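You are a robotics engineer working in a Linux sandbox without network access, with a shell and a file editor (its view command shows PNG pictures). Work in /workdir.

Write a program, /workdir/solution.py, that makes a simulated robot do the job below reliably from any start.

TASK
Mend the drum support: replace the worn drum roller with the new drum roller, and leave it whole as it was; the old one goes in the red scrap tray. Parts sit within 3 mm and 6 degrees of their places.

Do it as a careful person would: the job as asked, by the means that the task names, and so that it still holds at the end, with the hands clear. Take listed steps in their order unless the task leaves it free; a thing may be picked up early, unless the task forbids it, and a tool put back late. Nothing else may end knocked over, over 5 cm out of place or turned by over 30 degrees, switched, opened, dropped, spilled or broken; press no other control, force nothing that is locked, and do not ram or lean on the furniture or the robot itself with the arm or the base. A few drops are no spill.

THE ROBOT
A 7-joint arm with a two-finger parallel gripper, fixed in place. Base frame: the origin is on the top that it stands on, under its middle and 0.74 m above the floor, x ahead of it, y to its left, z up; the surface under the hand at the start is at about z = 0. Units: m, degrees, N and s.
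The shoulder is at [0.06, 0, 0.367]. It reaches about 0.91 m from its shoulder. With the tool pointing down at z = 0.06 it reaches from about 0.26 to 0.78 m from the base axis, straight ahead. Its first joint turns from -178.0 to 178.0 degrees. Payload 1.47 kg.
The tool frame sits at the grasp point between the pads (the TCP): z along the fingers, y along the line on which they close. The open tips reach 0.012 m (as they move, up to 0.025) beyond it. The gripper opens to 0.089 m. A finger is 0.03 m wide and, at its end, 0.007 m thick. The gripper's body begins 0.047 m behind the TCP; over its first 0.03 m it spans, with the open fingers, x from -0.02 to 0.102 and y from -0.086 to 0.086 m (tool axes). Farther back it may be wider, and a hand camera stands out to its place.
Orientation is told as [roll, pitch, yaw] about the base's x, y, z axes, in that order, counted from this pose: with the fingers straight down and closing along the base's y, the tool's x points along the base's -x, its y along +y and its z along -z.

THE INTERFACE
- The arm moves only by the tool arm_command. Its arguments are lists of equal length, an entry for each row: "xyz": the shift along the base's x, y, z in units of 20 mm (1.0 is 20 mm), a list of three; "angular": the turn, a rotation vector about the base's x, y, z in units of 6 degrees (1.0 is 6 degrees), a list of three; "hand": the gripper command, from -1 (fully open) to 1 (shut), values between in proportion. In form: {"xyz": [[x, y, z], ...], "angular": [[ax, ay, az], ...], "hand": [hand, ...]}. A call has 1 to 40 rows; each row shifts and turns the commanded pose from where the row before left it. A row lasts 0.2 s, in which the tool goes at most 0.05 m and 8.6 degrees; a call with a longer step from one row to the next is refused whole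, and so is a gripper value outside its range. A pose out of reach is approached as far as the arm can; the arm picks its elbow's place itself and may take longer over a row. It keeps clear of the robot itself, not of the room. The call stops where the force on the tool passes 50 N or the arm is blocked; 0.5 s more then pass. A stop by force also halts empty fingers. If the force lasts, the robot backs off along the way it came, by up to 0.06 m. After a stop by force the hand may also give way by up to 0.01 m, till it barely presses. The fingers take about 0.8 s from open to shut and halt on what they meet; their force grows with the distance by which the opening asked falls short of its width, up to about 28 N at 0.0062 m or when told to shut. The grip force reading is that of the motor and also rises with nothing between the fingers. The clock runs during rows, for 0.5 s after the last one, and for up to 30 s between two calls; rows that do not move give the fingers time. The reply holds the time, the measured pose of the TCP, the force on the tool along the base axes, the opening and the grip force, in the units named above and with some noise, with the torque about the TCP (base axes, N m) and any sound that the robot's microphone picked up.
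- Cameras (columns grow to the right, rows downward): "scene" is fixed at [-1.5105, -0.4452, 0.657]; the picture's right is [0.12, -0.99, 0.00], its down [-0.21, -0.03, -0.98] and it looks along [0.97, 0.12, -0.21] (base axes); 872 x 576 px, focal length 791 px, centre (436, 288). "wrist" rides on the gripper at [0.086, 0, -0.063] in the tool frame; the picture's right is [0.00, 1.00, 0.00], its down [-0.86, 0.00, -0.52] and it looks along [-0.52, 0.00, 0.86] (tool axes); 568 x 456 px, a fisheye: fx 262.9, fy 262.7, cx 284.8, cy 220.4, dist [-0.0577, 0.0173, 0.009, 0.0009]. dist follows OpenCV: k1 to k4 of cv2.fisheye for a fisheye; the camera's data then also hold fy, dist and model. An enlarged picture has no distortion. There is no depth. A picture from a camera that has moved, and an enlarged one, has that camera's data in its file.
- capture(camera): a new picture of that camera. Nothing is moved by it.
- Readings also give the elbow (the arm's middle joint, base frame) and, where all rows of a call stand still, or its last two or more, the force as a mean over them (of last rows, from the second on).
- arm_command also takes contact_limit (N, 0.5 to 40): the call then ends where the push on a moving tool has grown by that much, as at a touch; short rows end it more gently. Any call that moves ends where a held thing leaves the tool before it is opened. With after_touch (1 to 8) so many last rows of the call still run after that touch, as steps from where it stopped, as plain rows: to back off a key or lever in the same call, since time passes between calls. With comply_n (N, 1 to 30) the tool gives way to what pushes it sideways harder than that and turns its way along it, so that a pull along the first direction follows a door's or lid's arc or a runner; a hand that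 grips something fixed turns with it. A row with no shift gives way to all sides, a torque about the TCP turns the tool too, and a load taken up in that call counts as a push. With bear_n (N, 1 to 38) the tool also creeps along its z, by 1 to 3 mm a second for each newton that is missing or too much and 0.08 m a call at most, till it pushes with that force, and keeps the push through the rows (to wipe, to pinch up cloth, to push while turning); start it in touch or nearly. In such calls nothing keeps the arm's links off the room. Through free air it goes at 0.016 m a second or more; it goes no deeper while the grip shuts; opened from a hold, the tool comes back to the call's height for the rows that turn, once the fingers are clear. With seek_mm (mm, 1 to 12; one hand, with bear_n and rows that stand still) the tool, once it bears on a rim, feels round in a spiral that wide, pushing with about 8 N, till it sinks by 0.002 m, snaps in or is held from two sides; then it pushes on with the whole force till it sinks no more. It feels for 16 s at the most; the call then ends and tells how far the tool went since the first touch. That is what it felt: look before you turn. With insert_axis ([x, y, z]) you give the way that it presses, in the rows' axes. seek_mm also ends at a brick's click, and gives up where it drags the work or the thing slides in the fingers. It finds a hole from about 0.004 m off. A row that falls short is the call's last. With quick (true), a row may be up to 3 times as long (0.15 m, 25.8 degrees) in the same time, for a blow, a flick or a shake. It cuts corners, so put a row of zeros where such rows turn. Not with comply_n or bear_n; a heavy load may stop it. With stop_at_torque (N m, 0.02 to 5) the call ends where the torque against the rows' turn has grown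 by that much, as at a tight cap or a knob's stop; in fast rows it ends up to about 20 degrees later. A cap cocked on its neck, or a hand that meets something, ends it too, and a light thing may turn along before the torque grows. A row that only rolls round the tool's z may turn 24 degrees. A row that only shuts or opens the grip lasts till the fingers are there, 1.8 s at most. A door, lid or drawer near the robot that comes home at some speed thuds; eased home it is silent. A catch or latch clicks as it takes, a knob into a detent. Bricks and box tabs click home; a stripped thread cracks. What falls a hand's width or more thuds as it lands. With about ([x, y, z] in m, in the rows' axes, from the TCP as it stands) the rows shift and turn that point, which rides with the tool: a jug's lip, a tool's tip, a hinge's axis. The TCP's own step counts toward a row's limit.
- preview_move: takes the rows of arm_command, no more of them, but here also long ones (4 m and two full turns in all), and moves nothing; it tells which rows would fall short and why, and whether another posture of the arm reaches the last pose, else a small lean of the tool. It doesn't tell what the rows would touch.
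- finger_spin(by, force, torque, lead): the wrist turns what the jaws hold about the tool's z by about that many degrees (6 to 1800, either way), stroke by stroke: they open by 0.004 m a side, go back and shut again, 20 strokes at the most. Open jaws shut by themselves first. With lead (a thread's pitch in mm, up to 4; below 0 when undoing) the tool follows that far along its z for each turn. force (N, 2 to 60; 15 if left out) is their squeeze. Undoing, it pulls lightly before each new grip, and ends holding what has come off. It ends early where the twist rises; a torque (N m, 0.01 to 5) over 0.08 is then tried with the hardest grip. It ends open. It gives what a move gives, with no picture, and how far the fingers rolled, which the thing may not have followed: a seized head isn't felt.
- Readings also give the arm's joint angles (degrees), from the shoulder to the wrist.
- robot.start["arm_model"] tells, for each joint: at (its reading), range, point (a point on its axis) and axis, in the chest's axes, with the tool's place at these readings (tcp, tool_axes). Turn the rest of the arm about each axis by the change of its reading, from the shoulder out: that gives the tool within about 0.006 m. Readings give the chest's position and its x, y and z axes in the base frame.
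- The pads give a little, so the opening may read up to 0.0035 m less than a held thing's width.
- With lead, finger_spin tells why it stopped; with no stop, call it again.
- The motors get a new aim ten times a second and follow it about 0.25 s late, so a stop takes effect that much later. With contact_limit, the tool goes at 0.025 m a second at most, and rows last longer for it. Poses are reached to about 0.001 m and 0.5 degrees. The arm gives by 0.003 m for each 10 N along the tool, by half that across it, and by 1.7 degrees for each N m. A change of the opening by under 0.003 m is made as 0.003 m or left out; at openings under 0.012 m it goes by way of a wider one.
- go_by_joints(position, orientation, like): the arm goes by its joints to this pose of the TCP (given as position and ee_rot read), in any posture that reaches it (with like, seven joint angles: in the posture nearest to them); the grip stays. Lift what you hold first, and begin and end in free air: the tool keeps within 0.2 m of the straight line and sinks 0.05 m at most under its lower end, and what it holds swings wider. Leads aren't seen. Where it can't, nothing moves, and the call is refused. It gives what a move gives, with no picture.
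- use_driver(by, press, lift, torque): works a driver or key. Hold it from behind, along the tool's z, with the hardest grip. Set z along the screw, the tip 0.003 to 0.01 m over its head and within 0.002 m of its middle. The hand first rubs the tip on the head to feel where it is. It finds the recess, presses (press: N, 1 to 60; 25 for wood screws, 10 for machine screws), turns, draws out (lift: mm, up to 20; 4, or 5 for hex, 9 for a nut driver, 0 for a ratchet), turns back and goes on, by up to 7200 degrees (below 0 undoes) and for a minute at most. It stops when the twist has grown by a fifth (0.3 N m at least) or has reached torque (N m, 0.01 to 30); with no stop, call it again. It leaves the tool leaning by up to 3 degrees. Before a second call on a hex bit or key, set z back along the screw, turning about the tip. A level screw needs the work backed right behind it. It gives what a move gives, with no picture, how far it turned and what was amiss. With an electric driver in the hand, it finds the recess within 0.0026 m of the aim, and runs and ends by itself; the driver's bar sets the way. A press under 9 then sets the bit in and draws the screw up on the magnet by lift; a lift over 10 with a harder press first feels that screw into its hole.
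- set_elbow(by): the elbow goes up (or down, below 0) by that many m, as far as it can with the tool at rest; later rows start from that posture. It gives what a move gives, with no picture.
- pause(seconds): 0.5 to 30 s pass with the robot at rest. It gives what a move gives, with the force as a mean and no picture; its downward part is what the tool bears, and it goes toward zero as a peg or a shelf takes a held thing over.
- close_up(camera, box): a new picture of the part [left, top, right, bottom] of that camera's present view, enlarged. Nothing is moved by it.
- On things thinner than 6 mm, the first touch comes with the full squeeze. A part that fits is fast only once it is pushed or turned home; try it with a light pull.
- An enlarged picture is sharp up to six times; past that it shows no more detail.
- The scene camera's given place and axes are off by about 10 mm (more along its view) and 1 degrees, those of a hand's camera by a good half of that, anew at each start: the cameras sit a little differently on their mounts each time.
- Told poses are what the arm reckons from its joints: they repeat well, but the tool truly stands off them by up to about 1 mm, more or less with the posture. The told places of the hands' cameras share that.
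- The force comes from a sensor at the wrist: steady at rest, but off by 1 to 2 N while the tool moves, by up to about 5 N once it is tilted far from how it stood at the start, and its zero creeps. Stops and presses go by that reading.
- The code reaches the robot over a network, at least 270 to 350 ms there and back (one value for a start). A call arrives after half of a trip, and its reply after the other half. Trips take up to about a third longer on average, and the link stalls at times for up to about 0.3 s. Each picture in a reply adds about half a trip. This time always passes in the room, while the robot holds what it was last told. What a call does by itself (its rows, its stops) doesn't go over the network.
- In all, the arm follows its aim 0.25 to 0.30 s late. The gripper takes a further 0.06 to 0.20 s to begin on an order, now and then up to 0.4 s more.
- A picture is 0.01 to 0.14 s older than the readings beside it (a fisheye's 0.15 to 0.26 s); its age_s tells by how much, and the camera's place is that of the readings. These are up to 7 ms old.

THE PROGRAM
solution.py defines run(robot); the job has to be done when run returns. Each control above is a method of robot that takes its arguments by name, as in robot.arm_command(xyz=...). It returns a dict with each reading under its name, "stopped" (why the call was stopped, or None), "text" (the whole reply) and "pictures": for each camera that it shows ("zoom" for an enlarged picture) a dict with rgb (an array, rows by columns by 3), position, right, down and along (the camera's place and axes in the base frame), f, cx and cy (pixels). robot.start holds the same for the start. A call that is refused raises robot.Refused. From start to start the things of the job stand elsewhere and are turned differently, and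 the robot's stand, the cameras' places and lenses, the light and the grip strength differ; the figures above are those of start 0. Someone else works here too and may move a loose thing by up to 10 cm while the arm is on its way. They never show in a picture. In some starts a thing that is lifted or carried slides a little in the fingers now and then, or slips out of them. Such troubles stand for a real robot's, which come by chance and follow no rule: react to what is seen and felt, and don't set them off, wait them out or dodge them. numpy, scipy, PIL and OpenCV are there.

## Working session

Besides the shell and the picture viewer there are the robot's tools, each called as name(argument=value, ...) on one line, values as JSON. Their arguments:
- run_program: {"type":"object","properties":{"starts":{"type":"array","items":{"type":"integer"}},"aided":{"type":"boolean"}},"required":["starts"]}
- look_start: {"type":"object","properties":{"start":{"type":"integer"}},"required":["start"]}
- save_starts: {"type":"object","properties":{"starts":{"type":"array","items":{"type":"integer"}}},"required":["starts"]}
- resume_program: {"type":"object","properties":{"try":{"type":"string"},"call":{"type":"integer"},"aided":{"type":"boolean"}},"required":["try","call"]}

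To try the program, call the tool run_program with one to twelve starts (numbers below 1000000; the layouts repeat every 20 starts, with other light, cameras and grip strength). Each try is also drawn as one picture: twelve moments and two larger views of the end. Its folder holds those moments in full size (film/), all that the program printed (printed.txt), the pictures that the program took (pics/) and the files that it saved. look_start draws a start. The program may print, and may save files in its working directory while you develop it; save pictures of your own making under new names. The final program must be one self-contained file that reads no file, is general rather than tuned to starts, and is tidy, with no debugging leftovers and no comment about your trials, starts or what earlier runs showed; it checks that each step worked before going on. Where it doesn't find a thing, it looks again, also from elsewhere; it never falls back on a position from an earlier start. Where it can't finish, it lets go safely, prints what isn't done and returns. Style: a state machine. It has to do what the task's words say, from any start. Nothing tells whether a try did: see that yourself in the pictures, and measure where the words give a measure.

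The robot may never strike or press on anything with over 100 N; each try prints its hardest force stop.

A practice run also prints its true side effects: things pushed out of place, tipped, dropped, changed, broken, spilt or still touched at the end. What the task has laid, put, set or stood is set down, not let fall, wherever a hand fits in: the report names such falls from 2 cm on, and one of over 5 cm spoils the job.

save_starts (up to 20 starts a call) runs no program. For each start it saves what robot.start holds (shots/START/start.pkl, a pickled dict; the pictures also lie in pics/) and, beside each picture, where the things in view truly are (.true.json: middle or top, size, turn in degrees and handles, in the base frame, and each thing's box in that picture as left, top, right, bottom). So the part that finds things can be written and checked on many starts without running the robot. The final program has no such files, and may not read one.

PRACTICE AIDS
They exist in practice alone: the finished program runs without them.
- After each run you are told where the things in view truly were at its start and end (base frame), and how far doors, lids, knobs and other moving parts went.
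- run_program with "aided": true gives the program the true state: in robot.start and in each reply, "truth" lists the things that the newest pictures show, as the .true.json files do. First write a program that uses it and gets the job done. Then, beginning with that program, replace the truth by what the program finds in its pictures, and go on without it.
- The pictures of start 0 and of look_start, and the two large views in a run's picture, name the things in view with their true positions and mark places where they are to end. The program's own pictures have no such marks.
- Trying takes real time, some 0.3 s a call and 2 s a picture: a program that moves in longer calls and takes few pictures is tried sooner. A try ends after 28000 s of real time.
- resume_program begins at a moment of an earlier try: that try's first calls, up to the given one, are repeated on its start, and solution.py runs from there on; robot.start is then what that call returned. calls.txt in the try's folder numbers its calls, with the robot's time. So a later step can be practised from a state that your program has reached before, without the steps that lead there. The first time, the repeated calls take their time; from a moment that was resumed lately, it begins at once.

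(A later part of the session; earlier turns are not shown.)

View /tmp/w0.png

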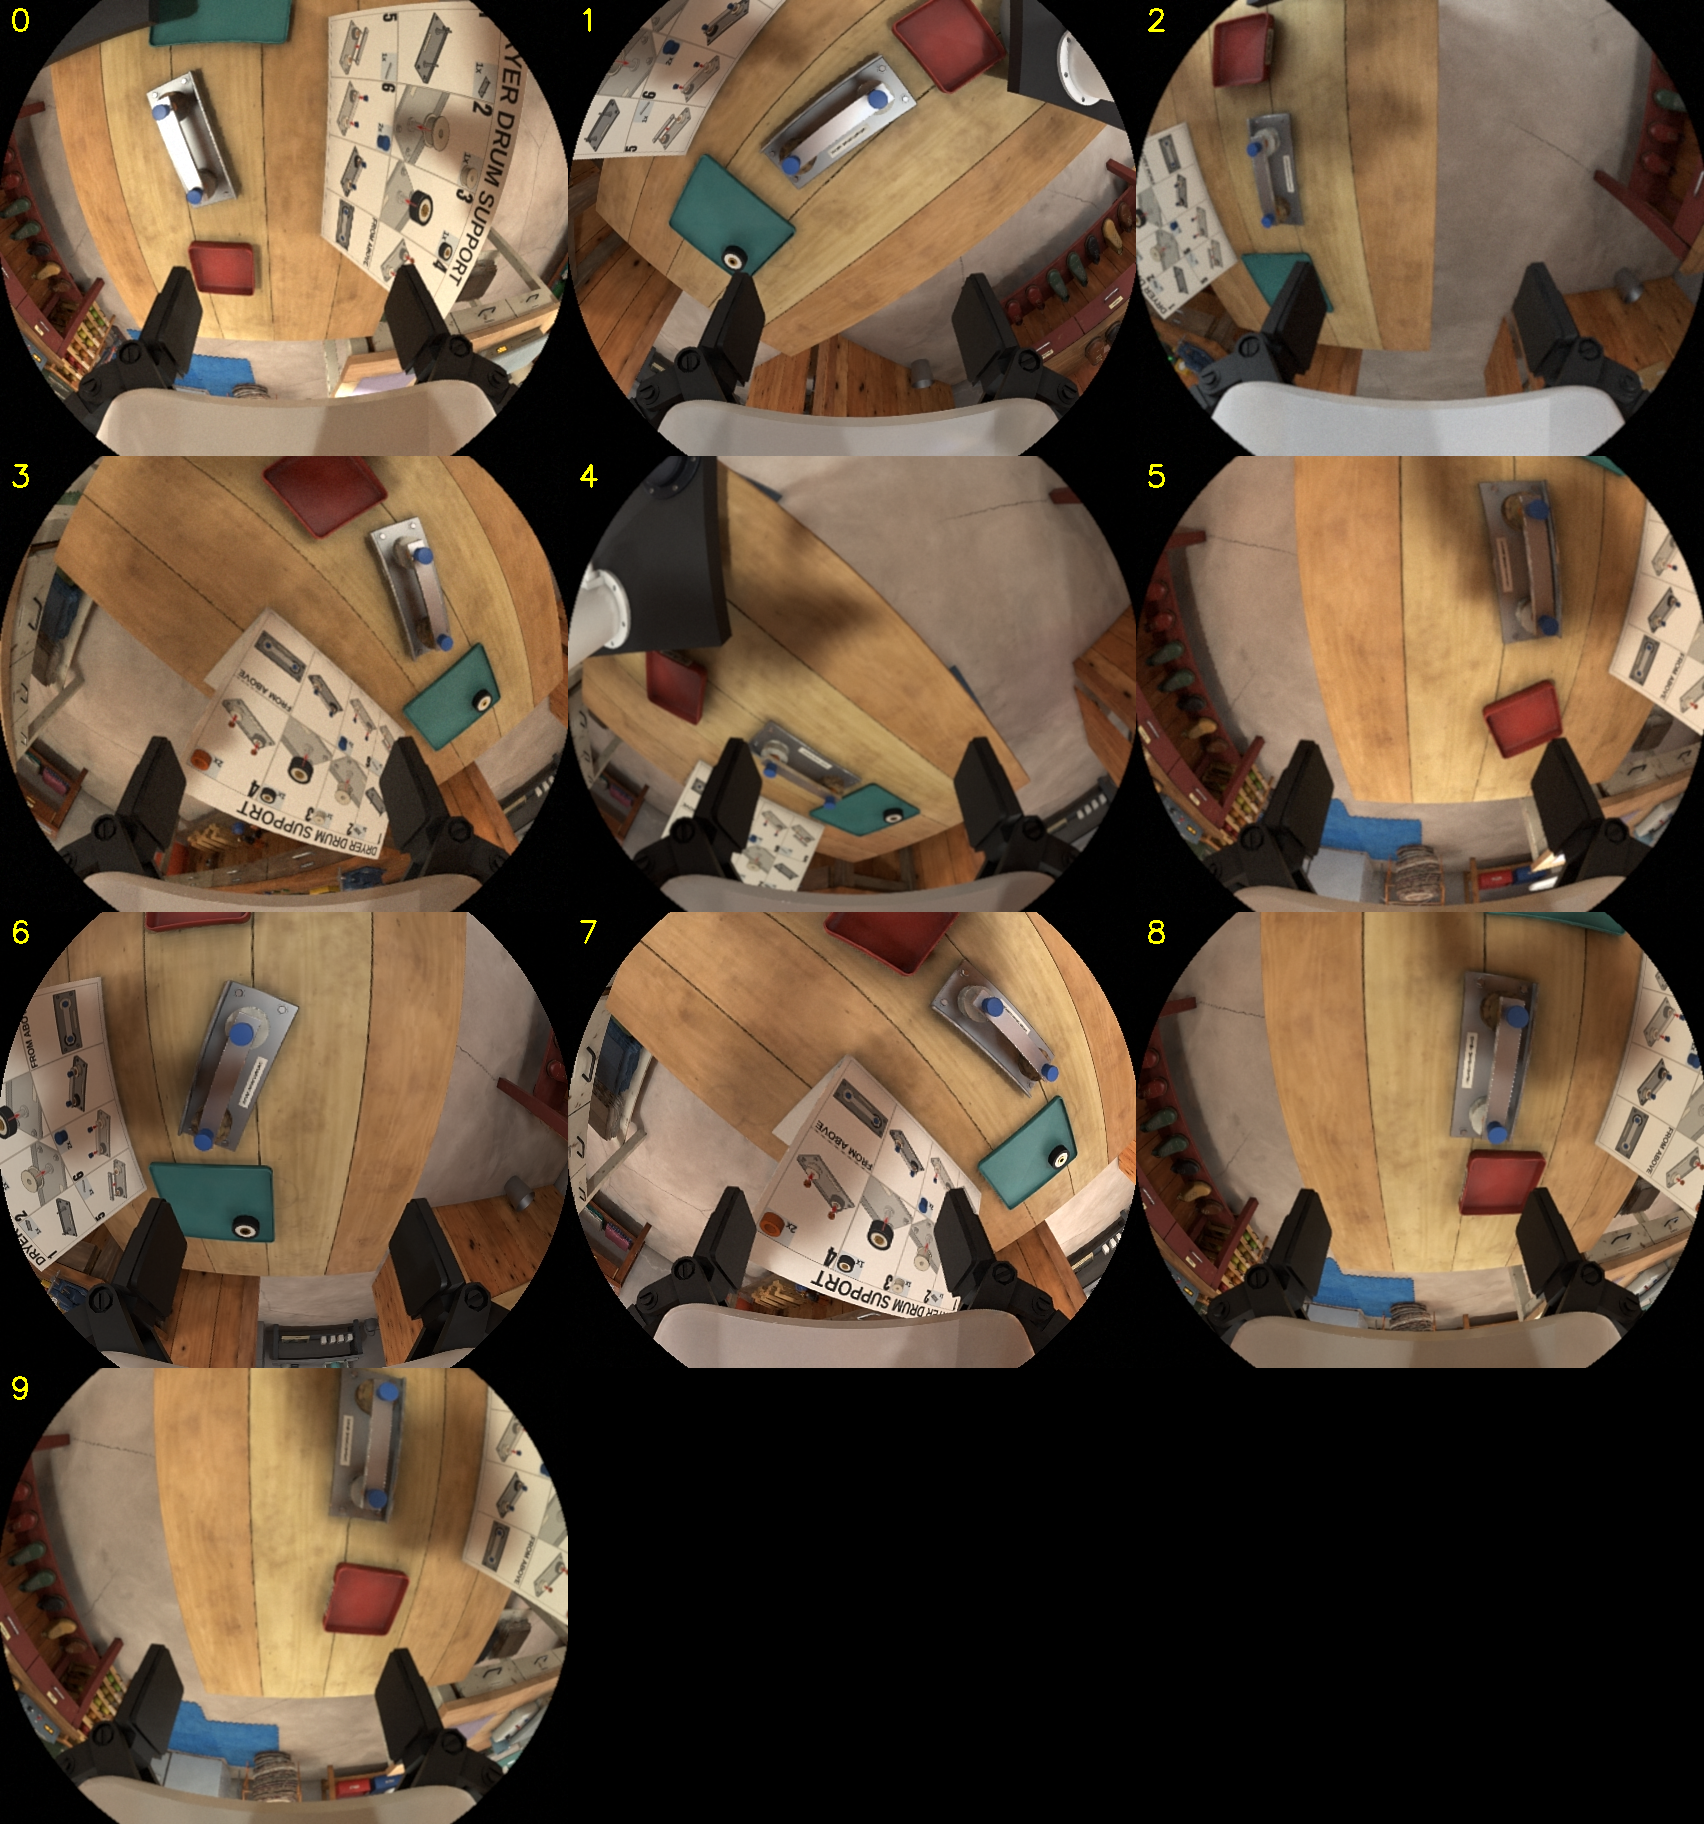

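View /tmp/w1.png

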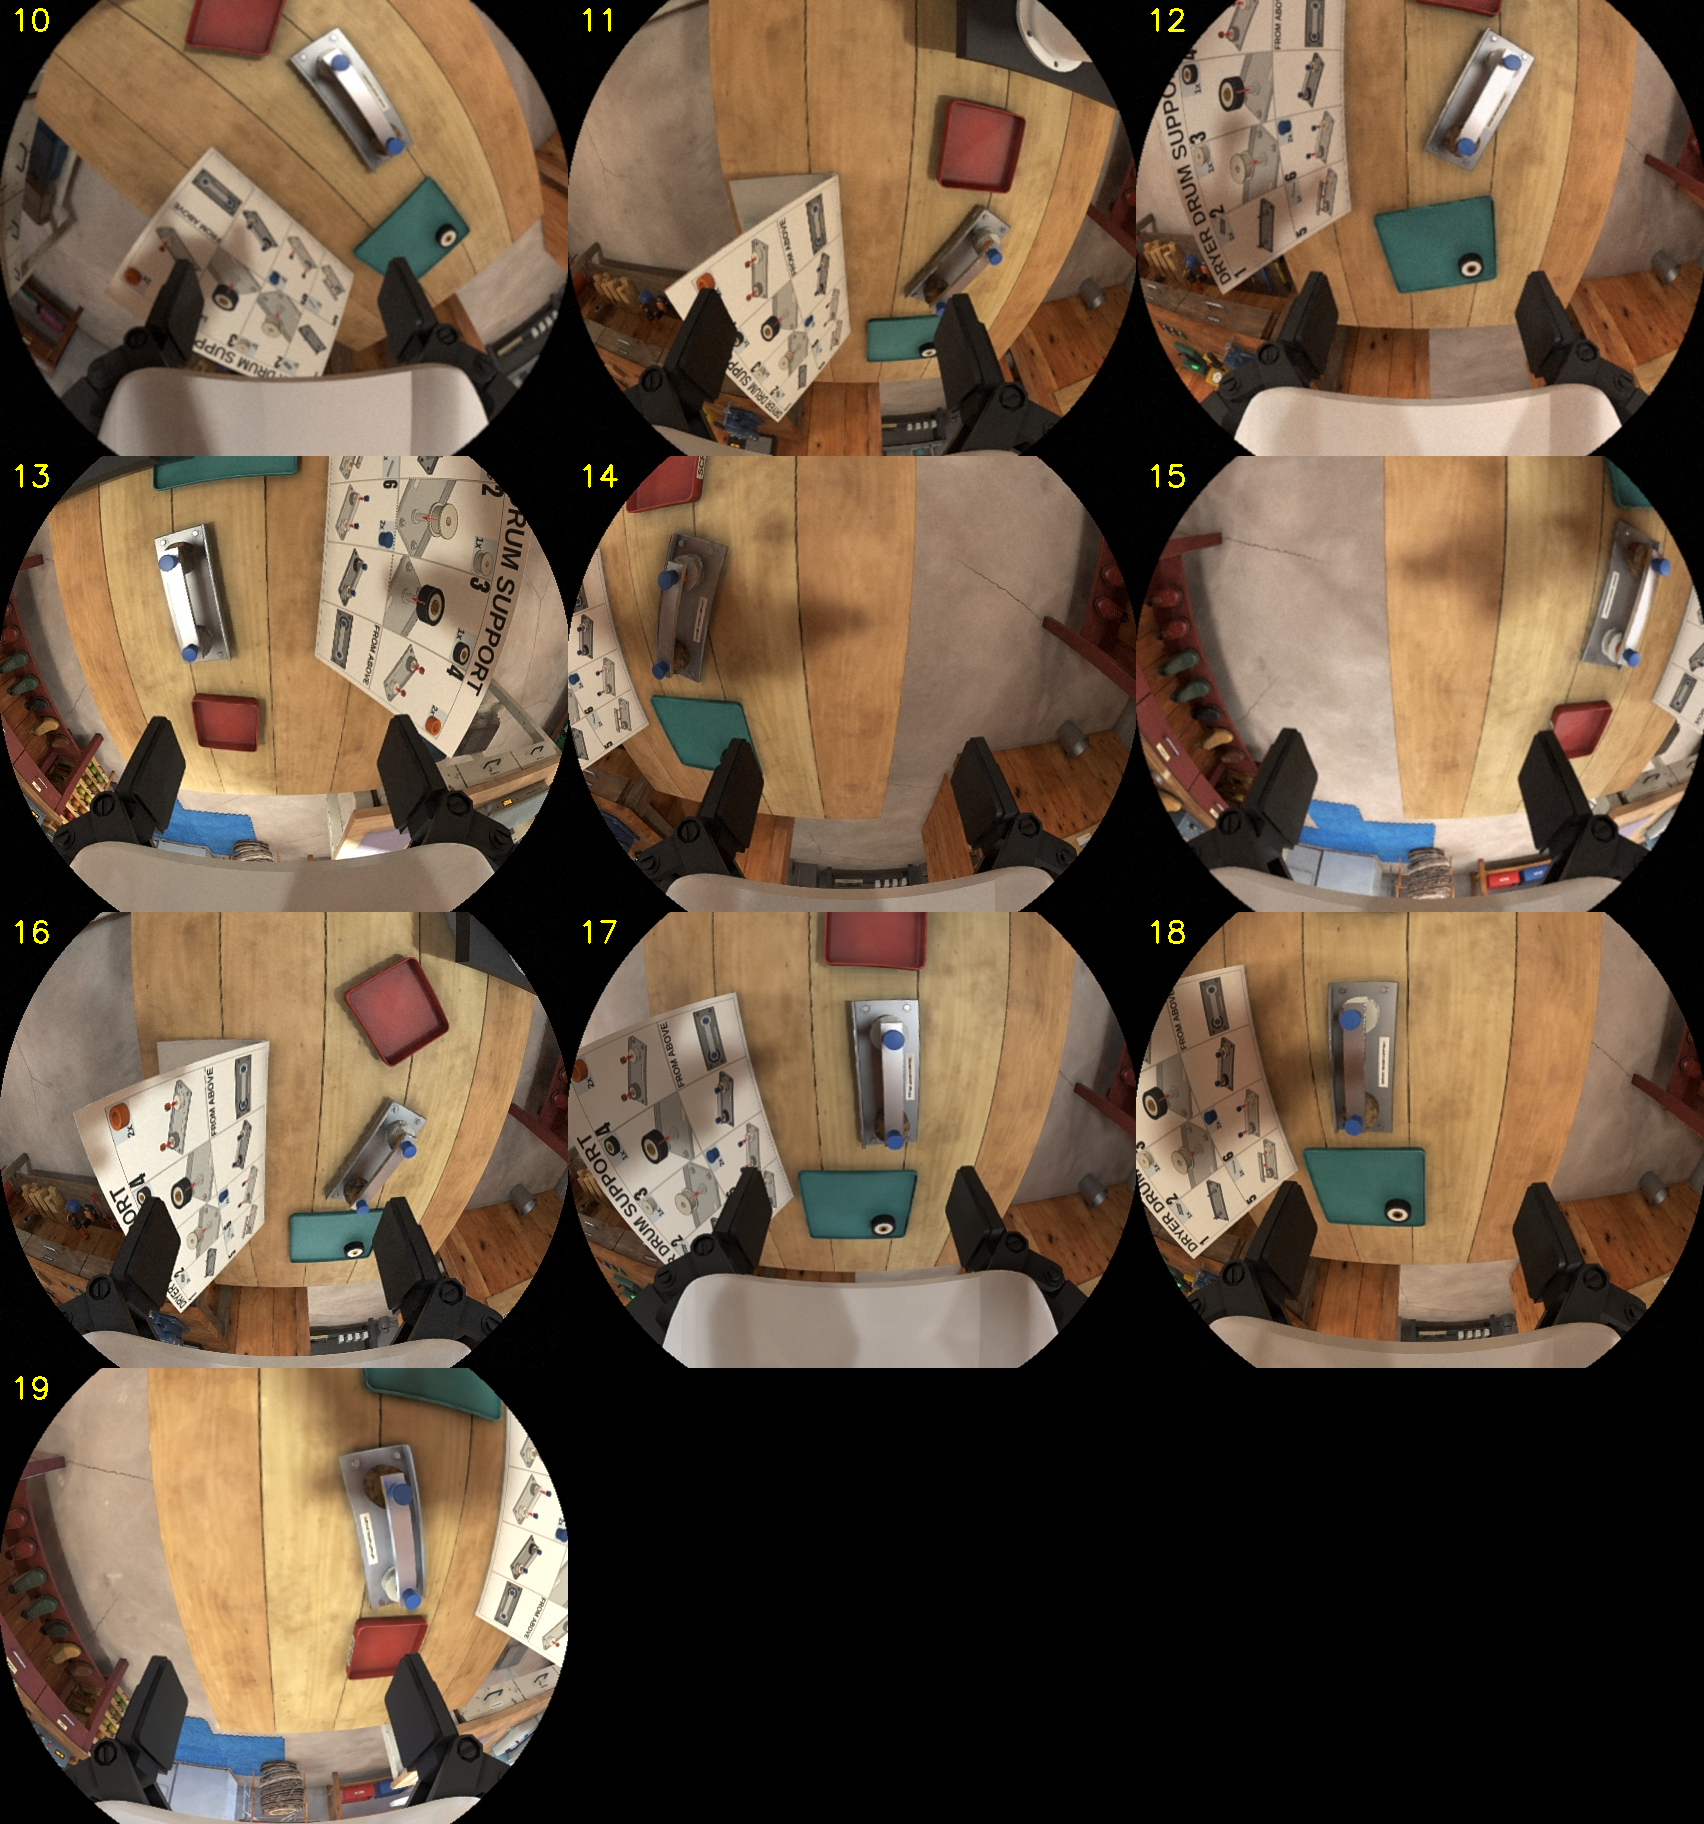

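```bash
cd /workdir; python3 -c "
import json,pickle
for s in range(20):
    d=pickle.load(open(f'shots/{s}/start.pkl','rb'))
    print('---',s,d['position'],d['ee_rot'],d['joint angles'], d['pictures']['scene']['position'], d['chest position'])
    seen={}
    for c in ['scene','wrist']:
        for t in json.load(open(f'shots/{s}/pics/000_{c}.true.json'))['things']:
            seen[(t['name'],str(t.get('centre',t.get('top'))))]=t
    for k,t in sorted(seen.items()):
        print('   ',t['name'],t.get('centre',t.get('top')),t['size'],t['yaw'],t.get('foot_top_z'))
"
```

```text
--- 0 [0.3356, 0.4048, 0.3782] [0.0, 0.0, 0.0] [50.1, 2.3, 5.7, 105.8, -0.3, 71.9, -124.0] [-1.5105 -0.4452  0.657 ] [0.0, -0.0, 0.3671]
    axle cap [0.282, 0.215, 0.073] [0.026, 0.026, 0.02] 15.0 [0.063, 0.083]
    axle cap [0.427, 0.254, 0.073] [0.026, 0.026, 0.02] 15.0 [0.063, 0.083]
    drum support leaflet [0.344, 0.57, 0.133] [0.42, 0.193, 0.265] 0.0 [0.0, 0.265]
    idler pulley [0.427, 0.254, 0.028] [0.054, 0.054, 0.024] 15.0 [0.016, 0.04]
    keeper bar [0.355, 0.234, 0.057] [0.19, 0.028, 0.01] 15.0 [0.052, 0.062]
    new drum roller [0.01, 0.243, 0.016] [0.058, 0.058, 0.024] -6.0 [0.004, 0.028]
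    red scrap tray [0.639, 0.261, 0.004] [0.128, 0.128] -2.0 None
    support bracket [0.355, 0.234, 0.037] [0.25, 0.1, 0.074] 15.0 [0.0, 0.074]
    worn drum roller [0.282, 0.215, 0.028] [0.058, 0.058, 0.024] 15.0 [0.016, 0.04]
--- 1 [0.2345, -0.3508, 0.3589] [0.0, 0.0, 0.0] [-69.1, -16.2, 5.0, 128.3, 1.5, 67.8, 115.2] [ 1.935  -0.1815  0.8581] [0.0001, -0.0001, 0.3673]
    axle cap [0.174, -0.324, 0.073] [0.026, 0.026, 0.02] 128.0 [0.063, 0.083]
    axle cap [0.266, -0.443, 0.073] [0.026, 0.026, 0.02] 128.0 [0.063, 0.083]
    drum support leaflet [0.032, -0.617, 0.133] [0.42, 0.193, 0.265] 139.0 [0.0, 0.265]
    idler pulley [0.174, -0.324, 0.028] [0.054, 0.054, 0.024] 128.0 [0.016, 0.04]
    keeper bar [0.22, -0.383, 0.057] [0.19, 0.028, 0.01] 128.0 [0.052, 0.062]
    new drum roller [0.492, -0.616, 0.016] [0.058, 0.058, 0.024] 135.0 [0.004, 0.028]
    red scrap tray [0.065, -0.205, 0.004] [0.128, 0.128] 131.0 None
    scrap tray [0.065, -0.205, 0.015] [0.14, 0.14, 0.03] 131.0 [0.0, 0.03]
    support bracket [0.22, -0.383, 0.037] [0.25, 0.1, 0.074] 128.0 [0.0, 0.074]
    worn drum roller [0.266, -0.443, 0.028] [0.058, 0.058, 0.024] 128.0 [0.016, 0.04]
--- 2 [0.386, 0.1376, 0.3943] [0.0, 0.0, 0.1] [71.3, -32.7, -38.1, 128.6, -19.9, 78.9, -138.2] [1.4383 0.3613 1.1158] [-0.0, -0.0, 0.3669]
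    axle cap [0.391, -0.162, 0.073] [0.026, 0.026, 0.02] 176.0 [0.063, 0.083]
    axle cap [0.541, -0.172, 0.073] [0.026, 0.026, 0.02] 176.0 [0.063, 0.083]
    idler pulley [0.391, -0.162, 0.028] [0.054, 0.054, 0.024] 176.0 [0.016, 0.04]
    keeper bar [0.466, -0.167, 0.057] [0.19, 0.028, 0.01] 176.0 [0.052, 0.062]
    new drum roller [0.837, -0.181, 0.016] [0.058, 0.058, 0.024] -175.0 [0.004, 0.028]
    red scrap tray [0.194, -0.212, 0.004] [0.128, 0.128] 172.0 None
    support bracket [0.466, -0.167, 0.037] [0.25, 0.1, 0.074] 176.0 [0.0, 0.074]
    worn drum roller [0.541, -0.172, 0.028] [0.058, 0.058, 0.024] 176.0 [0.016, 0.04]
--- 3 [0.4576, -0.0703, 0.3585] [0.0, 0.1, 0.1] [-97.0, -50.1, 64.4, 122.5, 43.9, 86.3, 132.6] [0.1544 1.7698 1.2473] [0.0001, 0.0001, 0.3671]
    axle cap [0.38, 0.126, 0.073] [0.026, 0.026, 0.02] -153.0 [0.063, 0.083]
    axle cap [0.513, 0.194, 0.073] [0.026, 0.026, 0.02] -153.0 [0.063, 0.083]
    drum support leaflet [0.701, -0.006, 0.133] [0.42, 0.193, 0.265] -133.0 [0.0, 0.265]
    idler pulley [0.38, 0.126, 0.028] [0.054, 0.054, 0.024] -153.0 [0.016, 0.04]
    keeper bar [0.447, 0.16, 0.057] [0.19, 0.028, 0.01] -153.0 [0.052, 0.062]
    new drum roller [0.684, 0.421, 0.016] [0.058, 0.058, 0.024] -134.0 [0.004, 0.028]
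    red scrap tray [0.283, -0.009, 0.004] [0.128, 0.128] -141.0 None
    scrap tray [0.283, -0.009, 0.015] [0.14, 0.14, 0.03] -141.0 [0.0, 0.03]
    support bracket [0.447, 0.16, 0.037] [0.25, 0.1, 0.074] -153.0 [0.0, 0.074]
    worn drum roller [0.513, 0.194, 0.028] [0.058, 0.058, 0.024] -153.0 [0.016, 0.04]
--- 4 [0.1062, 0.379, 0.3078] [0.1, 0.0, -0.1] [79.0, -15.7, 3.8, 136.4, 1.2, 59.1, -97.9] [0.7055 1.2867 1.1598] [-0.0001, 0.0, 0.367]
    axle cap [0.404, 0.22, 0.073] [0.026, 0.026, 0.02] -135.0 [0.063, 0.083]
    axle cap [0.511, 0.325, 0.073] [0.026, 0.026, 0.02] -135.0 [0.063, 0.083]
    idler pulley [0.404, 0.22, 0.028] [0.054, 0.054, 0.024] -135.0 [0.016, 0.04]
    keeper bar [0.457, 0.272, 0.057] [0.19, 0.028, 0.01] -135.0 [0.052, 0.062]
    new drum roller [0.684, 0.484, 0.016] [0.058, 0.058, 0.024] -137.0 [0.004, 0.028]
    red scrap tray [0.253, 0.023, 0.004] [0.128, 0.128] -116.0 None
    support bracket [0.457, 0.272, 0.037] [0.25, 0.1, 0.074] -135.0 [0.0, 0.074]
    worn drum roller [0.511, 0.325, 0.028] [0.058, 0.058, 0.024] -135.0 [0.016, 0.04]
--- 5 [0.4228, 0.0797, 0.3181] [0.0, -0.1, 0.0] [86.7, -45.1, -61.1, 134.2, -39.9, 75.6, -133.6] [0.2222 0.4903 0.5935] [0.0, 0.0001, 0.3673]
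    axle cap [0.295, 0.208, 0.073] [0.026, 0.026, 0.02] 12.0 [0.063, 0.083]
    axle cap [0.441, 0.238, 0.073] [0.026, 0.026, 0.02] 12.0 [0.063, 0.083]
    idler pulley [0.441, 0.238, 0.028] [0.054, 0.054, 0.024] 12.0 [0.016, 0.04]
    keeper bar [0.368, 0.223, 0.057] [0.19, 0.028, 0.01] 12.0 [0.052, 0.062]
    new drum roller [0.007, 0.243, 0.016] [0.058, 0.058, 0.024] -5.0 [0.004, 0.028]
    red scrap tray [0.656, 0.27, 0.004] [0.128, 0.128] 27.0 None
    scrap tray [0.656, 0.27, 0.015] [0.14, 0.14, 0.03] 27.0 [0.0, 0.03]
    support bracket [0.368, 0.223, 0.037] [0.25, 0.1, 0.074] 12.0 [0.0, 0.074]
    worn drum roller [0.295, 0.208, 0.028] [0.058, 0.058, 0.024] 12.0 [0.016, 0.04]
--- 6 [0.4342, -0.1605, 0.3062] [0.0, 0.0, 0.0] [-50.0, -11.7, 25.5, 131.8, 5.9, 58.9, 152.0] [1.4253 0.9171 1.1432] [0.0003, -0.0001, 0.3671]
    axle cap [0.399, -0.208, 0.073] [0.026, 0.026, 0.02] 156.0 [0.063, 0.083]
    axle cap [0.536, -0.269, 0.073] [0.026, 0.026, 0.02] 156.0 [0.063, 0.083]
    drum support leaflet [0.495, -0.545, 0.133] [0.42, 0.193, 0.265] 179.0 [0.0, 0.265]
    idler pulley [0.399, -0.208, 0.028] [0.054, 0.054, 0.024] 156.0 [0.016, 0.04]
    keeper bar [0.468, -0.239, 0.057] [0.19, 0.028, 0.01] 156.0 [0.052, 0.062]
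    new drum roller [0.794, -0.243, 0.016] [0.058, 0.058, 0.024] 180.0 [0.004, 0.028]
    red scrap tray [0.178, -0.272, 0.004] [0.128, 0.128] 176.0 None
    scrap tray [0.178, -0.272, 0.015] [0.14, 0.14, 0.03] 176.0 [0.0, 0.03]
    support bracket [0.468, -0.239, 0.037] [0.25, 0.1, 0.074] 156.0 [0.0, 0.074]
    worn drum roller [0.536, -0.269, 0.028] [0.058, 0.058, 0.024] 156.0 [0.016, 0.04]
--- 7 [0.4519, -0.1009, 0.3157] [-0.3, 0.2, 0.1] [-103.1, -54.1, 69.0, 127.0, 49.3, 82.9, 125.5] [0.9911 1.5634 0.7727] [-0.0002, -0.0, 0.3671]
    axle cap [0.361, 0.081, 0.073] [0.026, 0.026, 0.02] -121.0 [0.063, 0.083]
    axle cap [0.438, 0.21, 0.073] [0.026, 0.026, 0.02] -121.0 [0.063, 0.083]
    axle spacer [0.438, 0.21, 0.046] [0.024, 0.024, 0.011] -121.0 [0.04, 0.051]
    drum support leaflet [0.671, -0.019, 0.133] [0.42, 0.193, 0.265] -135.0 [0.0, 0.265]
    idler pulley [0.361, 0.081, 0.028] [0.054, 0.054, 0.024] -121.0 [0.016, 0.04]
    keeper bar [0.4, 0.145, 0.057] [0.19, 0.028, 0.01] -121.0 [0.052, 0.062]
    new drum roller [0.65, 0.395, 0.016] [0.058, 0.058, 0.024] -134.0 [0.004, 0.028]
    red scrap tray [0.243, -0.043, 0.004] [0.128, 0.128] -121.0 None
    scrap tray [0.243, -0.043, 0.015] [0.14, 0.14, 0.03] -121.0 [0.0, 0.03]
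    support bracket [0.4, 0.145, 0.037] [0.25, 0.1, 0.074] -121.0 [0.0, 0.074]
    worn drum roller [0.438, 0.21, 0.028] [0.058, 0.058, 0.024] -121.0 [0.016, 0.04]
--- 8 [0.4714, 0.1209, 0.2922] [0.0, 0.0, 0.0] [107.2, -44.7, -76.8, 125.6, -45.5, 73.5, -128.4] [-0.5244  0.0464  0.7526] [0.0002, 0.0, 0.367]
    axle cap [0.406, 0.225, 0.073] [0.026, 0.026, 0.02] -3.0 [0.063, 0.083]
    axle cap [0.556, 0.218, 0.073] [0.026, 0.026, 0.02] -3.0 [0.063, 0.083]
    idler pulley [0.556, 0.218, 0.028] [0.054, 0.054, 0.024] -3.0 [0.016, 0.04]
    keeper bar [0.481, 0.221, 0.057] [0.19, 0.028, 0.01] -3.0 [0.052, 0.062]
    red scrap tray [0.703, 0.266, 0.004] [0.128, 0.128] -4.0 None
    scrap tray [0.703, 0.266, 0.015] [0.14, 0.14, 0.03] -4.0 [0.0, 0.03]
    support bracket [0.481, 0.221, 0.037] [0.25, 0.1, 0.074] -3.0 [0.0, 0.074]
    worn drum roller [0.406, 0.225, 0.028] [0.058, 0.058, 0.024] -3.0 [0.016, 0.04]
--- 9 [0.4521, 0.0999, 0.3479] [0.0, 0.1, -0.1] [94.1, -40.0, -64.4, 124.9, -36.3, 77.8, -135.0] [0.3998 0.6403 0.7533] [0.0002, 0.0, 0.3672]
    axle cap [0.279, 0.227, 0.073] [0.026, 0.026, 0.02] -3.0 [0.063, 0.083]
    axle cap [0.429, 0.221, 0.073] [0.026, 0.026, 0.02] -3.0 [0.063, 0.083]
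    idler pulley [0.429, 0.221, 0.028] [0.054, 0.054, 0.024] -3.0 [0.016, 0.04]
    keeper bar [0.354, 0.224, 0.057] [0.19, 0.028, 0.01] -3.0 [0.052, 0.062]
    new drum roller [0.014, 0.243, 0.016] [0.058, 0.058, 0.024] 6.0 [0.004, 0.028]
    red scrap tray [0.634, 0.251, 0.004] [0.128, 0.128] -7.0 None
    scrap tray [0.634, 0.251, 0.015] [0.14, 0.14, 0.03] -7.0 [0.0, 0.03]
    support bracket [0.354, 0.224, 0.037] [0.25, 0.1, 0.074] -3.0 [0.0, 0.074]
    worn drum roller [0.279, 0.227, 0.028] [0.058, 0.058, 0.024] -3.0 [0.016, 0.04]
--- 10 [0.4343, 0.1597, 0.3697] [0.0, -0.1, 0.1] [69.9, -18.6, -41.5, 123.7, -13.0, 70.8, -145.8] [0.5167 1.6779 0.9158] [0.0001, -0.0001, 0.367]
    axle cap [0.321, 0.232, 0.073] [0.026, 0.026, 0.02] -142.0 [0.063, 0.083]
    axle cap [0.44, 0.324, 0.073] [0.026, 0.026, 0.02] -142.0 [0.063, 0.083]
    drum support leaflet [0.681, 0.102, 0.133] [0.42, 0.193, 0.265] -136.0 [0.0, 0.265]
    idler pulley [0.321, 0.232, 0.028] [0.054, 0.054, 0.024] -142.0 [0.016, 0.04]
    keeper bar [0.38, 0.278, 0.057] [0.19, 0.028, 0.01] -142.0 [0.052, 0.062]
    new drum roller [0.655, 0.534, 0.016] [0.058, 0.058, 0.024] -128.0 [0.004, 0.028]
    red scrap tray [0.225, 0.081, 0.004] [0.128, 0.128] -105.0 None
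    scrap tray [0.225, 0.081, 0.015] [0.14, 0.14, 0.03] -105.0 [0.0, 0.03]
    support bracket [0.38, 0.278, 0.037] [0.25, 0.1, 0.074] -142.0 [0.0, 0.074]
    worn drum roller [0.44, 0.324, 0.028] [0.058, 0.058, 0.024] -142.0 [0.016, 0.04]
--- 11 [0.2617, -0.2632, 0.338] [0.0, 0.0, 0.0] [-58.5, -27.7, 5.2, 141.2, 2.7, 66.5, 125.1] [1.5    1.3869 1.0117] [0.0001, 0.0001, 0.367]
    axle cap [0.443, -0.006, 0.073] [0.026, 0.026, 0.02] 151.0 [0.063, 0.083]
    axle cap [0.574, -0.079, 0.073] [0.026, 0.026, 0.02] 151.0 [0.063, 0.083]
    axle spacer [0.443, -0.006, 0.046] [0.024, 0.024, 0.011] 151.0 [0.04, 0.051]
    drum support leaflet [0.539, -0.367, 0.133] [0.42, 0.193, 0.265] -178.0 [0.0, 0.265]
    idler pulley [0.443, -0.006, 0.028] [0.054, 0.054, 0.024] 151.0 [0.016, 0.04]
    keeper bar [0.508, -0.042, 0.057] [0.19, 0.028, 0.01] 151.0 [0.052, 0.062]
    new drum roller [0.841, -0.036, 0.016] [0.058, 0.058, 0.024] -178.0 [0.004, 0.028]
    red scrap tray [0.269, -0.051, 0.004] [0.128, 0.128] 178.0 None
    scrap tray [0.269, -0.051, 0.015] [0.14, 0.14, 0.03] 178.0 [0.0, 0.03]
    support bracket [0.508, -0.042, 0.037] [0.25, 0.1, 0.074] 151.0 [0.0, 0.074]
    worn drum roller [0.574, -0.079, 0.028] [0.058, 0.058, 0.024] 151.0 [0.016, 0.04]
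--- 12 [0.4636, -0.2352, 0.3853] [-0.1, -0.1, 0.0] [-32.6, -2.3, 2.3, 109.9, 0.1, 72.3, 149.7] [1.4352 0.8214 1.0204] [-0.0, -0.0002, 0.3671]
    axle cap [0.335, -0.108, 0.073] [0.026, 0.026, 0.02] 155.0 [0.063, 0.083]
    axle cap [0.471, -0.172, 0.073] [0.026, 0.026, 0.02] 155.0 [0.063, 0.083]
    drum support leaflet [0.405, -0.469, 0.133] [0.42, 0.193, 0.265] 178.0 [0.0, 0.265]
    idler pulley [0.335, -0.108, 0.028] [0.054, 0.054, 0.024] 155.0 [0.016, 0.04]
    keeper bar [0.403, -0.14, 0.057] [0.19, 0.028, 0.01] 155.0 [0.052, 0.062]
    new drum roller [0.751, -0.13, 0.016] [0.058, 0.058, 0.024] -169.0 [0.004, 0.028]
    red scrap tray [0.169, -0.172, 0.004] [0.128, 0.128] 171.0 None
    support bracket [0.403, -0.14, 0.037] [0.25, 0.1, 0.074] 155.0 [0.0, 0.074]
    worn drum roller [0.471, -0.172, 0.028] [0.058, 0.058, 0.024] 155.0 [0.016, 0.04]
--- 13 [0.3566, 0.3898, 0.3731] [0.1, 0.0, -0.1] [47.2, 2.3, 5.7, 106.7, -0.2, 70.9, -127.0] [ 4.2409 -2.3481  1.4969] [0.0002, 0.0, 0.3669]
    axle cap [0.301, 0.225, 0.073] [0.026, 0.026, 0.02] 6.0 [0.063, 0.083]
    axle cap [0.45, 0.241, 0.073] [0.026, 0.026, 0.02] 6.0 [0.063, 0.083]
    drum support leaflet [0.29, 0.554, 0.133] [0.42, 0.193, 0.265] -3.0 [0.0, 0.265]
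    idler pulley [0.45, 0.241, 0.028] [0.054, 0.054, 0.024] 6.0 [0.016, 0.04]
    keeper bar [0.376, 0.233, 0.057] [0.19, 0.028, 0.01] 6.0 [0.052, 0.062]
    new drum roller [0.01, 0.235, 0.016] [0.058, 0.058, 0.024] 0.0 [0.004, 0.028]
    red scrap tray [0.651, 0.264, 0.004] [0.128, 0.128] -5.0 None
    support bracket [0.376, 0.233, 0.037] [0.25, 0.1, 0.074] 6.0 [0.0, 0.074]
    worn drum roller [0.301, 0.225, 0.028] [0.058, 0.058, 0.024] 6.0 [0.016, 0.04]
--- 14 [0.4434, 0.1319, 0.2987] [0.0, 0.0, 0.0] [93.8, -30.2, -67.3, 131.3, -30.9, 64.9, -136.2] [1.2992 0.3142 1.2694] [-0.0, 0.0, 0.367]
    axle cap [0.382, -0.11, 0.073] [0.026, 0.026, 0.02] 155.0 [0.063, 0.083]
    axle cap [0.518, -0.172, 0.073] [0.026, 0.026, 0.02] 155.0 [0.063, 0.083]
    axle spacer [0.382, -0.11, 0.046] [0.024, 0.024, 0.011] 155.0 [0.04, 0.051]
    idler pulley [0.382, -0.11, 0.028] [0.054, 0.054, 0.024] 155.0 [0.016, 0.04]
    keeper bar [0.45, -0.141, 0.057] [0.19, 0.028, 0.01] 155.0 [0.052, 0.062]
    new drum roller [0.785, -0.134, 0.016] [0.058, 0.058, 0.024] 178.0 [0.004, 0.028]
    red scrap tray [0.199, -0.147, 0.004] [0.128, 0.128] 172.0 None
    support bracket [0.45, -0.141, 0.037] [0.25, 0.1, 0.074] 155.0 [0.0, 0.074]
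    worn drum roller [0.518, -0.172, 0.028] [0.058, 0.058, 0.024] 155.0 [0.016, 0.04]
--- 15 [0.4584, -0.0652, 0.2944] [0.0, 0.0, 0.0] [-97.6, -53.4, 71.4, 129.5, 50.7, 79.5, 130.4] [-0.4675 -2.555   0.8567] [0.0, 0.0001, 0.367]
    axle cap [0.361, 0.276, 0.073] [0.026, 0.026, 0.02] -6.0 [0.063, 0.083]
    axle cap [0.51, 0.259, 0.073] [0.026, 0.026, 0.02] -6.0 [0.063, 0.083]
    axle spacer [0.361, 0.276, 0.046] [0.024, 0.024, 0.011] -6.0 [0.04, 0.051]
    axle spacer [0.51, 0.259, 0.046] [0.024, 0.024, 0.011] -6.0 [0.04, 0.051]
    idler pulley [0.51, 0.259, 0.028] [0.054, 0.054, 0.024] -6.0 [0.016, 0.04]
    keeper bar [0.436, 0.268, 0.057] [0.19, 0.028, 0.01] -6.0 [0.052, 0.062]
    red scrap tray [0.714, 0.251, 0.004] [0.128, 0.128] 3.0 None
    support bracket [0.436, 0.268, 0.037] [0.25, 0.1, 0.074] -6.0 [0.0, 0.074]
    worn drum roller [0.361, 0.276, 0.028] [0.058, 0.058, 0.024] -6.0 [0.016, 0.04]
--- 16 [0.3045, -0.3831, 0.3538] [0.0, 0.0, 0.1] [-59.7, -3.8, 2.2, 116.8, 0.2, 67.0, 122.3] [1.4872 0.2046 0.8599] [-0.0001, -0.0001, 0.367]
    axle cap [0.457, -0.166, 0.073] [0.026, 0.026, 0.02] 156.0 [0.063, 0.083]
    axle cap [0.594, -0.227, 0.073] [0.026, 0.026, 0.02] 156.0 [0.063, 0.083]
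    drum support leaflet [0.499, -0.511, 0.133] [0.42, 0.193, 0.265] 176.0 [0.0, 0.265]
    idler pulley [0.457, -0.166, 0.028] [0.054, 0.054, 0.024] 156.0 [0.016, 0.04]
    keeper bar [0.525, -0.196, 0.057] [0.19, 0.028, 0.01] 156.0 [0.052, 0.062]
    new drum roller [0.84, -0.185, 0.016] [0.058, 0.058, 0.024] -180.0 [0.004, 0.028]
    red scrap tray [0.234, -0.196, 0.004] [0.128, 0.128] -143.0 None
    scrap tray [0.234, -0.196, 0.015] [0.14, 0.14, 0.03] -143.0 [0.0, 0.03]
    support bracket [0.525, -0.196, 0.037] [0.25, 0.1, 0.074] 156.0 [0.0, 0.074]
    worn drum roller [0.594, -0.227, 0.028] [0.058, 0.058, 0.024] 156.0 [0.016, 0.04]
--- 17 [0.4382, -0.1483, 0.3229] [0.0, -0.1, 0.0] [-61.1, -14.9, 37.0, 130.0, 10.1, 62.3, 150.3] [1.5169 1.0223 1.0111] [0.0002, 0.0001, 0.3669]
    axle cap [0.414, -0.102, 0.073] [0.026, 0.026, 0.02] -176.0 [0.063, 0.083]
    axle cap [0.564, -0.091, 0.073] [0.026, 0.026, 0.02] -176.0 [0.063, 0.083]
    drum support leaflet [0.556, -0.404, 0.133] [0.42, 0.193, 0.265] -173.0 [0.0, 0.265]
    idler pulley [0.414, -0.102, 0.028] [0.054, 0.054, 0.024] -176.0 [0.016, 0.04]
    keeper bar [0.489, -0.096, 0.057] [0.19, 0.028, 0.01] -176.0 [0.052, 0.062]
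    new drum roller [0.84, -0.085, 0.016] [0.058, 0.058, 0.024] -180.0 [0.004, 0.028]
    red scrap tray [0.245, -0.119, 0.004] [0.128, 0.128] 178.0 None
    scrap tray [0.245, -0.119, 0.015] [0.14, 0.14, 0.03] 178.0 [0.0, 0.03]
    support bracket [0.489, -0.096, 0.037] [0.25, 0.1, 0.074] -176.0 [0.0, 0.074]
    worn drum roller [0.564, -0.091, 0.028] [0.058, 0.058, 0.024] -176.0 [0.016, 0.04]
--- 18 [0.4331, -0.189, 0.3318] [0.0, 0.0, 0.1] [-45.9, -10.4, 17.9, 126.7, 3.6, 63.1, 150.2] [1.5076 1.0661 0.8214] [-0.0, 0.0002, 0.367]
    axle cap [0.387, -0.27, 0.073] [0.026, 0.026, 0.02] 176.0 [0.063, 0.083]
    axle cap [0.537, -0.28, 0.073] [0.026, 0.026, 0.02] 176.0 [0.063, 0.083]
    drum support leaflet [0.484, -0.556, 0.133] [0.42, 0.193, 0.265] -175.0 [0.0, 0.265]
    idler pulley [0.387, -0.27, 0.028] [0.054, 0.054, 0.024] 176.0 [0.016, 0.04]
    keeper bar [0.462, -0.275, 0.057] [0.19, 0.028, 0.01] 176.0 [0.052, 0.062]
    new drum roller [0.785, -0.233, 0.016] [0.058, 0.058, 0.024] -179.0 [0.004, 0.028]
    red scrap tray [0.148, -0.266, 0.004] [0.128, 0.128] 167.0 None
    scrap tray [0.148, -0.266, 0.015] [0.14, 0.14, 0.03] 167.0 [0.0, 0.03]
    support bracket [0.462, -0.275, 0.037] [0.25, 0.1, 0.074] 176.0 [0.0, 0.074]
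    worn drum roller [0.537, -0.28, 0.028] [0.058, 0.058, 0.024] 176.0 [0.016, 0.04]
--- 19 [0.4569, 0.0739, 0.2968] [-0.4, 0.1, 0.0] [88.7, -34.5, -69.0, 131.2, -35.4, 67.3, -140.9] [ 4.4254 -2.185   1.5347] [0.0001, -0.0001, 0.367]
    axle cap [0.415, 0.207, 0.073] [0.026, 0.026, 0.02] 17.0 [0.063, 0.083]
    axle cap [0.559, 0.251, 0.073] [0.026, 0.026, 0.02] 17.0 [0.063, 0.083]
    idler pulley [0.559, 0.251, 0.028] [0.054, 0.054, 0.024] 17.0 [0.016, 0.04]
    keeper bar [0.487, 0.229, 0.057] [0.19, 0.028, 0.01] 17.0 [0.052, 0.062]
    new drum roller [0.12, 0.234, 0.016] [0.058, 0.058, 0.024] 2.0 [0.004, 0.028]
    red scrap tray [0.71, 0.265, 0.004] [0.128, 0.128] 0.0 None
    scrap tray [0.71, 0.265, 0.015] [0.14, 0.14, 0.03] 0.0 [0.0, 0.03]
    support bracket [0.487, 0.229, 0.037] [0.25, 0.1, 0.074] 17.0 [0.0, 0.074]
    worn drum roller [0.415, 0.207, 0.028] [0.058, 0.058, 0.024] 17.0 [0.016, 0.04]
```

```bash
mkdir -p /workdir/dev; cd /workdir; cat > dev/base.py <<'EOF'
import numpy as np, cv2, pickle, json
from scipy.spatial.transform import Rotation as Rot
R0 = np.diag([-1.,1,-1])
def rot_of(ee): return Rot.from_euler('xyz', ee, degrees=True).as_matrix() @ R0
def ee_of(R): return Rot.from_matrix(R @ R0.T).as_euler('xyz', degrees=True)
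def Rz(d): return Rot.from_euler('z', d, degrees=True).as_matrix()
def Ry(d): return Rot.from_euler('y', d, degrees=True).as_matrix()
def Rx(d): return Rot.from_euler('x', d, degrees=True).as_matrix()
class Arm:
    def __init__(s, robot):
        s.r = robot; s.last = robot.start; s.hand=-1.0
        s.p = np.array(s.last['position'],float); s.R = rot_of(s.last['ee_rot'])
    def upd(s, rep):
        s.last = rep; s.p = np.array(rep['position'],float); s.R = rot_of(rep['ee_rot']); return rep
    def move(s, p, R=None, step=0.04, astep=8, **kw):
        R = s.R if R is None else R
        d = np.array(p)-s.p; w = Rot.from_matrix(R @ s.R.T).as_rotvec(degrees=True)
        n = int(max(1,np.ceil(np.linalg.norm(d)/step), np.ceil(np.linalg.norm(w)/astep)))
        left=n
        while left>0:
            k=min(left,40); left-=k
            rep = s.r.arm_command(xyz=[list(d/n/0.02)]*k, angular=[list(w/n/6)]*k, hand=[s.hand]*k, **kw)
            s.upd(rep)
            if rep['stopped']: break
        return rep
    def grip(s,h,n=1):
        s.hand=h
        return s.upd(s.r.arm_command(xyz=[[0,0,0]]*n, angular=[[0,0,0]]*n, hand=[h]*n))
def thing(rep,name):
    return [t for t in rep['truth'] if t['name']==name]
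EOF
cat dev/base.py > solution.py; cat >> solution.py <<'EOF'
def run(robot):
    a=Arm(robot)
    print(robot.start.keys()); print(robot.start['truth'])
    # look at the leaflet
    R=Rz(90)@Ry(-15)@R0
    rep=a.move([0.344,0.30,0.28],R); print(rep['text']); print(rep.keys(), rep['pictures'].keys())
    c=robot.capture(camera='wrist'); print(c['text'])
    c=robot.close_up(camera='wrist',box=[110,60,460,340]); print(c['text']); print({k:(v if k!='rgb' else v.shape) for k,v in c['pictures']['zoom'].items()})
    # look at the assembly from the side
    R=Rz(105)@Ry(-30)@R0
    rep=a.move([0.37,0.17,0.12],R); print(rep['text'])
    c=robot.capture(camera='wrist')
    c=robot.close_up(camera='wrist',box=[110,60,460,340])
    R=Rz(15)@R0
    rep=a.move([0.30,0.22,0.15],R); print(rep['text'])
    c=robot.capture(camera='wrist')
    c=robot.close_up(camera='wrist',box=[184,120,384,280])
    print(c['truth'])
EOF
```

```text
(no output)
```

run_program(starts=[0], aided=true)

```text
start 0: the program ran to its end; ended at 10 s after 9 calls; force stops 0; side effects: none; picture: runs/002_start0/film.png
truly, at the start (base frame, m): support bracket middle [0.355, 0.234, 0.037], turned 15.0 degrees; new drum roller middle [0.01, 0.243, 0.016], turned -6.0 degrees; idler pulley middle [0.427, 0.254, 0.028], turned 15.0 degrees; keeper bar middle [0.355, 0.234, 0.057], turned 15.0 degrees; axle cap middle [0.282, 0.215, 0.073], turned 15.0 degrees; axle cap middle [0.427, 0.254, 0.073], turned 15.0 degrees; worn drum roller middle [0.282, 0.215, 0.028], turned 15.0 degrees; red scrap tray top [0.639, 0.261, 0.004], turned -2.0 degrees; drum support leaflet middle [0.344, 0.57, 0.133], turned 0.0 degrees
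truly, at the end (base frame, m): support bracket middle [0.355, 0.234, 0.037], turned 15.0 degrees; new drum roller middle [0.01, 0.243, 0.016], turned -6.0 degrees; idler pulley middle [0.427, 0.254, 0.028], turned 15.0 degrees; keeper bar middle [0.355, 0.234, 0.057], turned 15.0 degrees; axle cap middle [0.282, 0.215, 0.073], turned 15.0 degrees; axle cap middle [0.427, 0.254, 0.073], turned 15.0 degrees; worn drum roller middle [0.282, 0.215, 0.028], turned 15.0 degrees; red scrap tray top [0.639, 0.261, 0.004], turned -2.0 degrees; spares tray middle [0.066, 0.297, 0.007], turned -6.0 degrees; drum support leaflet middle [0.344, 0.57, 0.133], turned 0.0 degrees; scrap tray middle [0.639, 0.261, 0.015], turned -2.0 degrees; brown mailing carton back wall middle [0.095, 0.205, -0.199], turned to 178.0 degrees (shut 90.0, open 0.0); brown mailing carton back top flap middle [0.095, 0.291, -0.199], turned to 0.0 degrees (shut 90.0, open 0.0); brown mailing carton back bottom flap middle [0.095, 0.119, -0.199], turned to 0.0 degrees (shut 90.0, open 0.0)
truly, parts that move: brown mailing carton back wall turns from 90 (shut) to 0 (open) degrees: 178 at the start, 178 to 178 on the way, 178 at the end; brown mailing carton back top flap turns from 90 (shut) to 0 (open) degrees: 0 at the start, 0 to 0 on the way, 0 at the end; brown mailing carton back bottom flap turns from 90 (shut) to 0 (open) degrees: 0 at the start, 0 to 0 on the way, 0 at the end
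0.3]
moment: [-0.03, 0.02, 0.0]
finger_gap: 0.0887
finger_force: 0.1
joint angles: [127.2, -94.1, -83.7, 150.2, -86.3, 96.7, -97.5]
elbow: [0.2781, -0.202, 0.352]
joints allow a turn about the tool's z of: [270.0, -70.0]
chest position: [0.0, -0.0, 0.3671]
chest axes: [[1.0, 0.0, 0.0], [0.0, 1.0, 0.0], [0.0, 0.0, 1.0]]
[{'name': 'support bracket', 'centre': [0.355, 0.234, 0.037], 'size': [0.25, 0.1, 0.074], 'yaw': 15.0, 'tilt': 0, 'foot_top_z': [0.0, 0.074]}, {'name': 'new drum roller', 'centre': [0.01, 0.243, 0.016], 'size': [0.058, 0.058, 0.024], 'yaw': -6.0, 'tilt': 0, 'foot_top_z': [0.004, 0.028]}, {'name': 'idler pulley', 'centre': [0.427, 0.254, 0.028], 'size': [0.054, 0.054, 0.024], 'yaw': 15.0, 'tilt': 0, 'foot_top_z': [0.016, 0.04]}, {'name': 'keeper bar', 'centre': [0.355, 0.234, 0.057], 'size': [0.19, 0.028, 0.01], 'yaw': 15.0, 'tilt': 0, 'foot_top_z': [0.052, 0.062]}, {'name': 'axle cap', 'centre': [0.282, 0.215, 0.073], 'size': [0.026, 0.026, 0.02], 'yaw': 15.0, 'tilt': 0, 'foot_top_z': [0.063, 0.083]}, {'name': 'axle cap', 'centre': [0.427, 0.254, 0.073], 'size': [0.026, 0.026, 0.02], 'yaw': 15.0, 'tilt': 0, 'foot_top_z': [0.063, 0.083]}, {'name': 'worn drum roller', 'centre': [0.282, 0.215, 0.028], 'size': [0.058, 0.058, 0.024], 'yaw': 15.0, 'tilt': 0, 'foot_top_z': [0.016, 0.04]}, {'name': 'red scrap tray', 'top': [0.639, 0.261, 0.004], 'size': [0.128, 0.128], 'yaw': -2.0}, {'name': 'spares tray', 'centre': [0.066, 0.297, 0.007], 'size': [0.22, 0.24, 0.014], 'yaw': -6.0, 'tilt': 0, 'foot_top_z': [0.0, 0.014]}, {'name': 'drum support leaflet', 'centre': [0.344, 0.57, 0.133], 'size': [0.42, 0.193, 0.265], 'yaw': 0.0, 'tilt': 0, 'foot_top_z': [0.0, 0.265]}, {'name': 'scrap tray', 'centre': [0.639, 0.261, 0.015], 'size': [0.14, 0.14, 0.03], 'yaw': -2.0, 'tilt':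 0, 'foot_top_z': [0.0, 0.03]}, {'name': 'brown mailing carton back wall', 'centre': [0.095, 0.205, -0.199], 'moves': 'turns', 'axis': [0.0, -1.0, 0.0], 'pivot': [0.205, 0.205, -0.201], 'now': 178.0, 'shut_open': [90.0, 0.0]}, {'name': 'brown mailing carton back top flap', 'centre': [0.095, 0.291, -0.199], 'handles': [[0.095, 0.321, -0.199]], 'moves': 'turns', 'axis': [-1.0, 0.0, 0.0], 'pivot': [0.095, 0.253, -0.199], 'now': 0.0, 'shut_open': [90.0, 0.0]}, {'name': 'brown mailing carton back bottom flap', 'centre': [0.095, 0.119, -0.199], 'handles': [[0.131, 0.089, -0.199]], 'moves': 'turns', 'axis': [1.0, 0.0, 0.0], 'pivot': [0.095, 0.157, -0.199], 'now': 0.0, 'shut_open': [90.0, 0.0]}]
```

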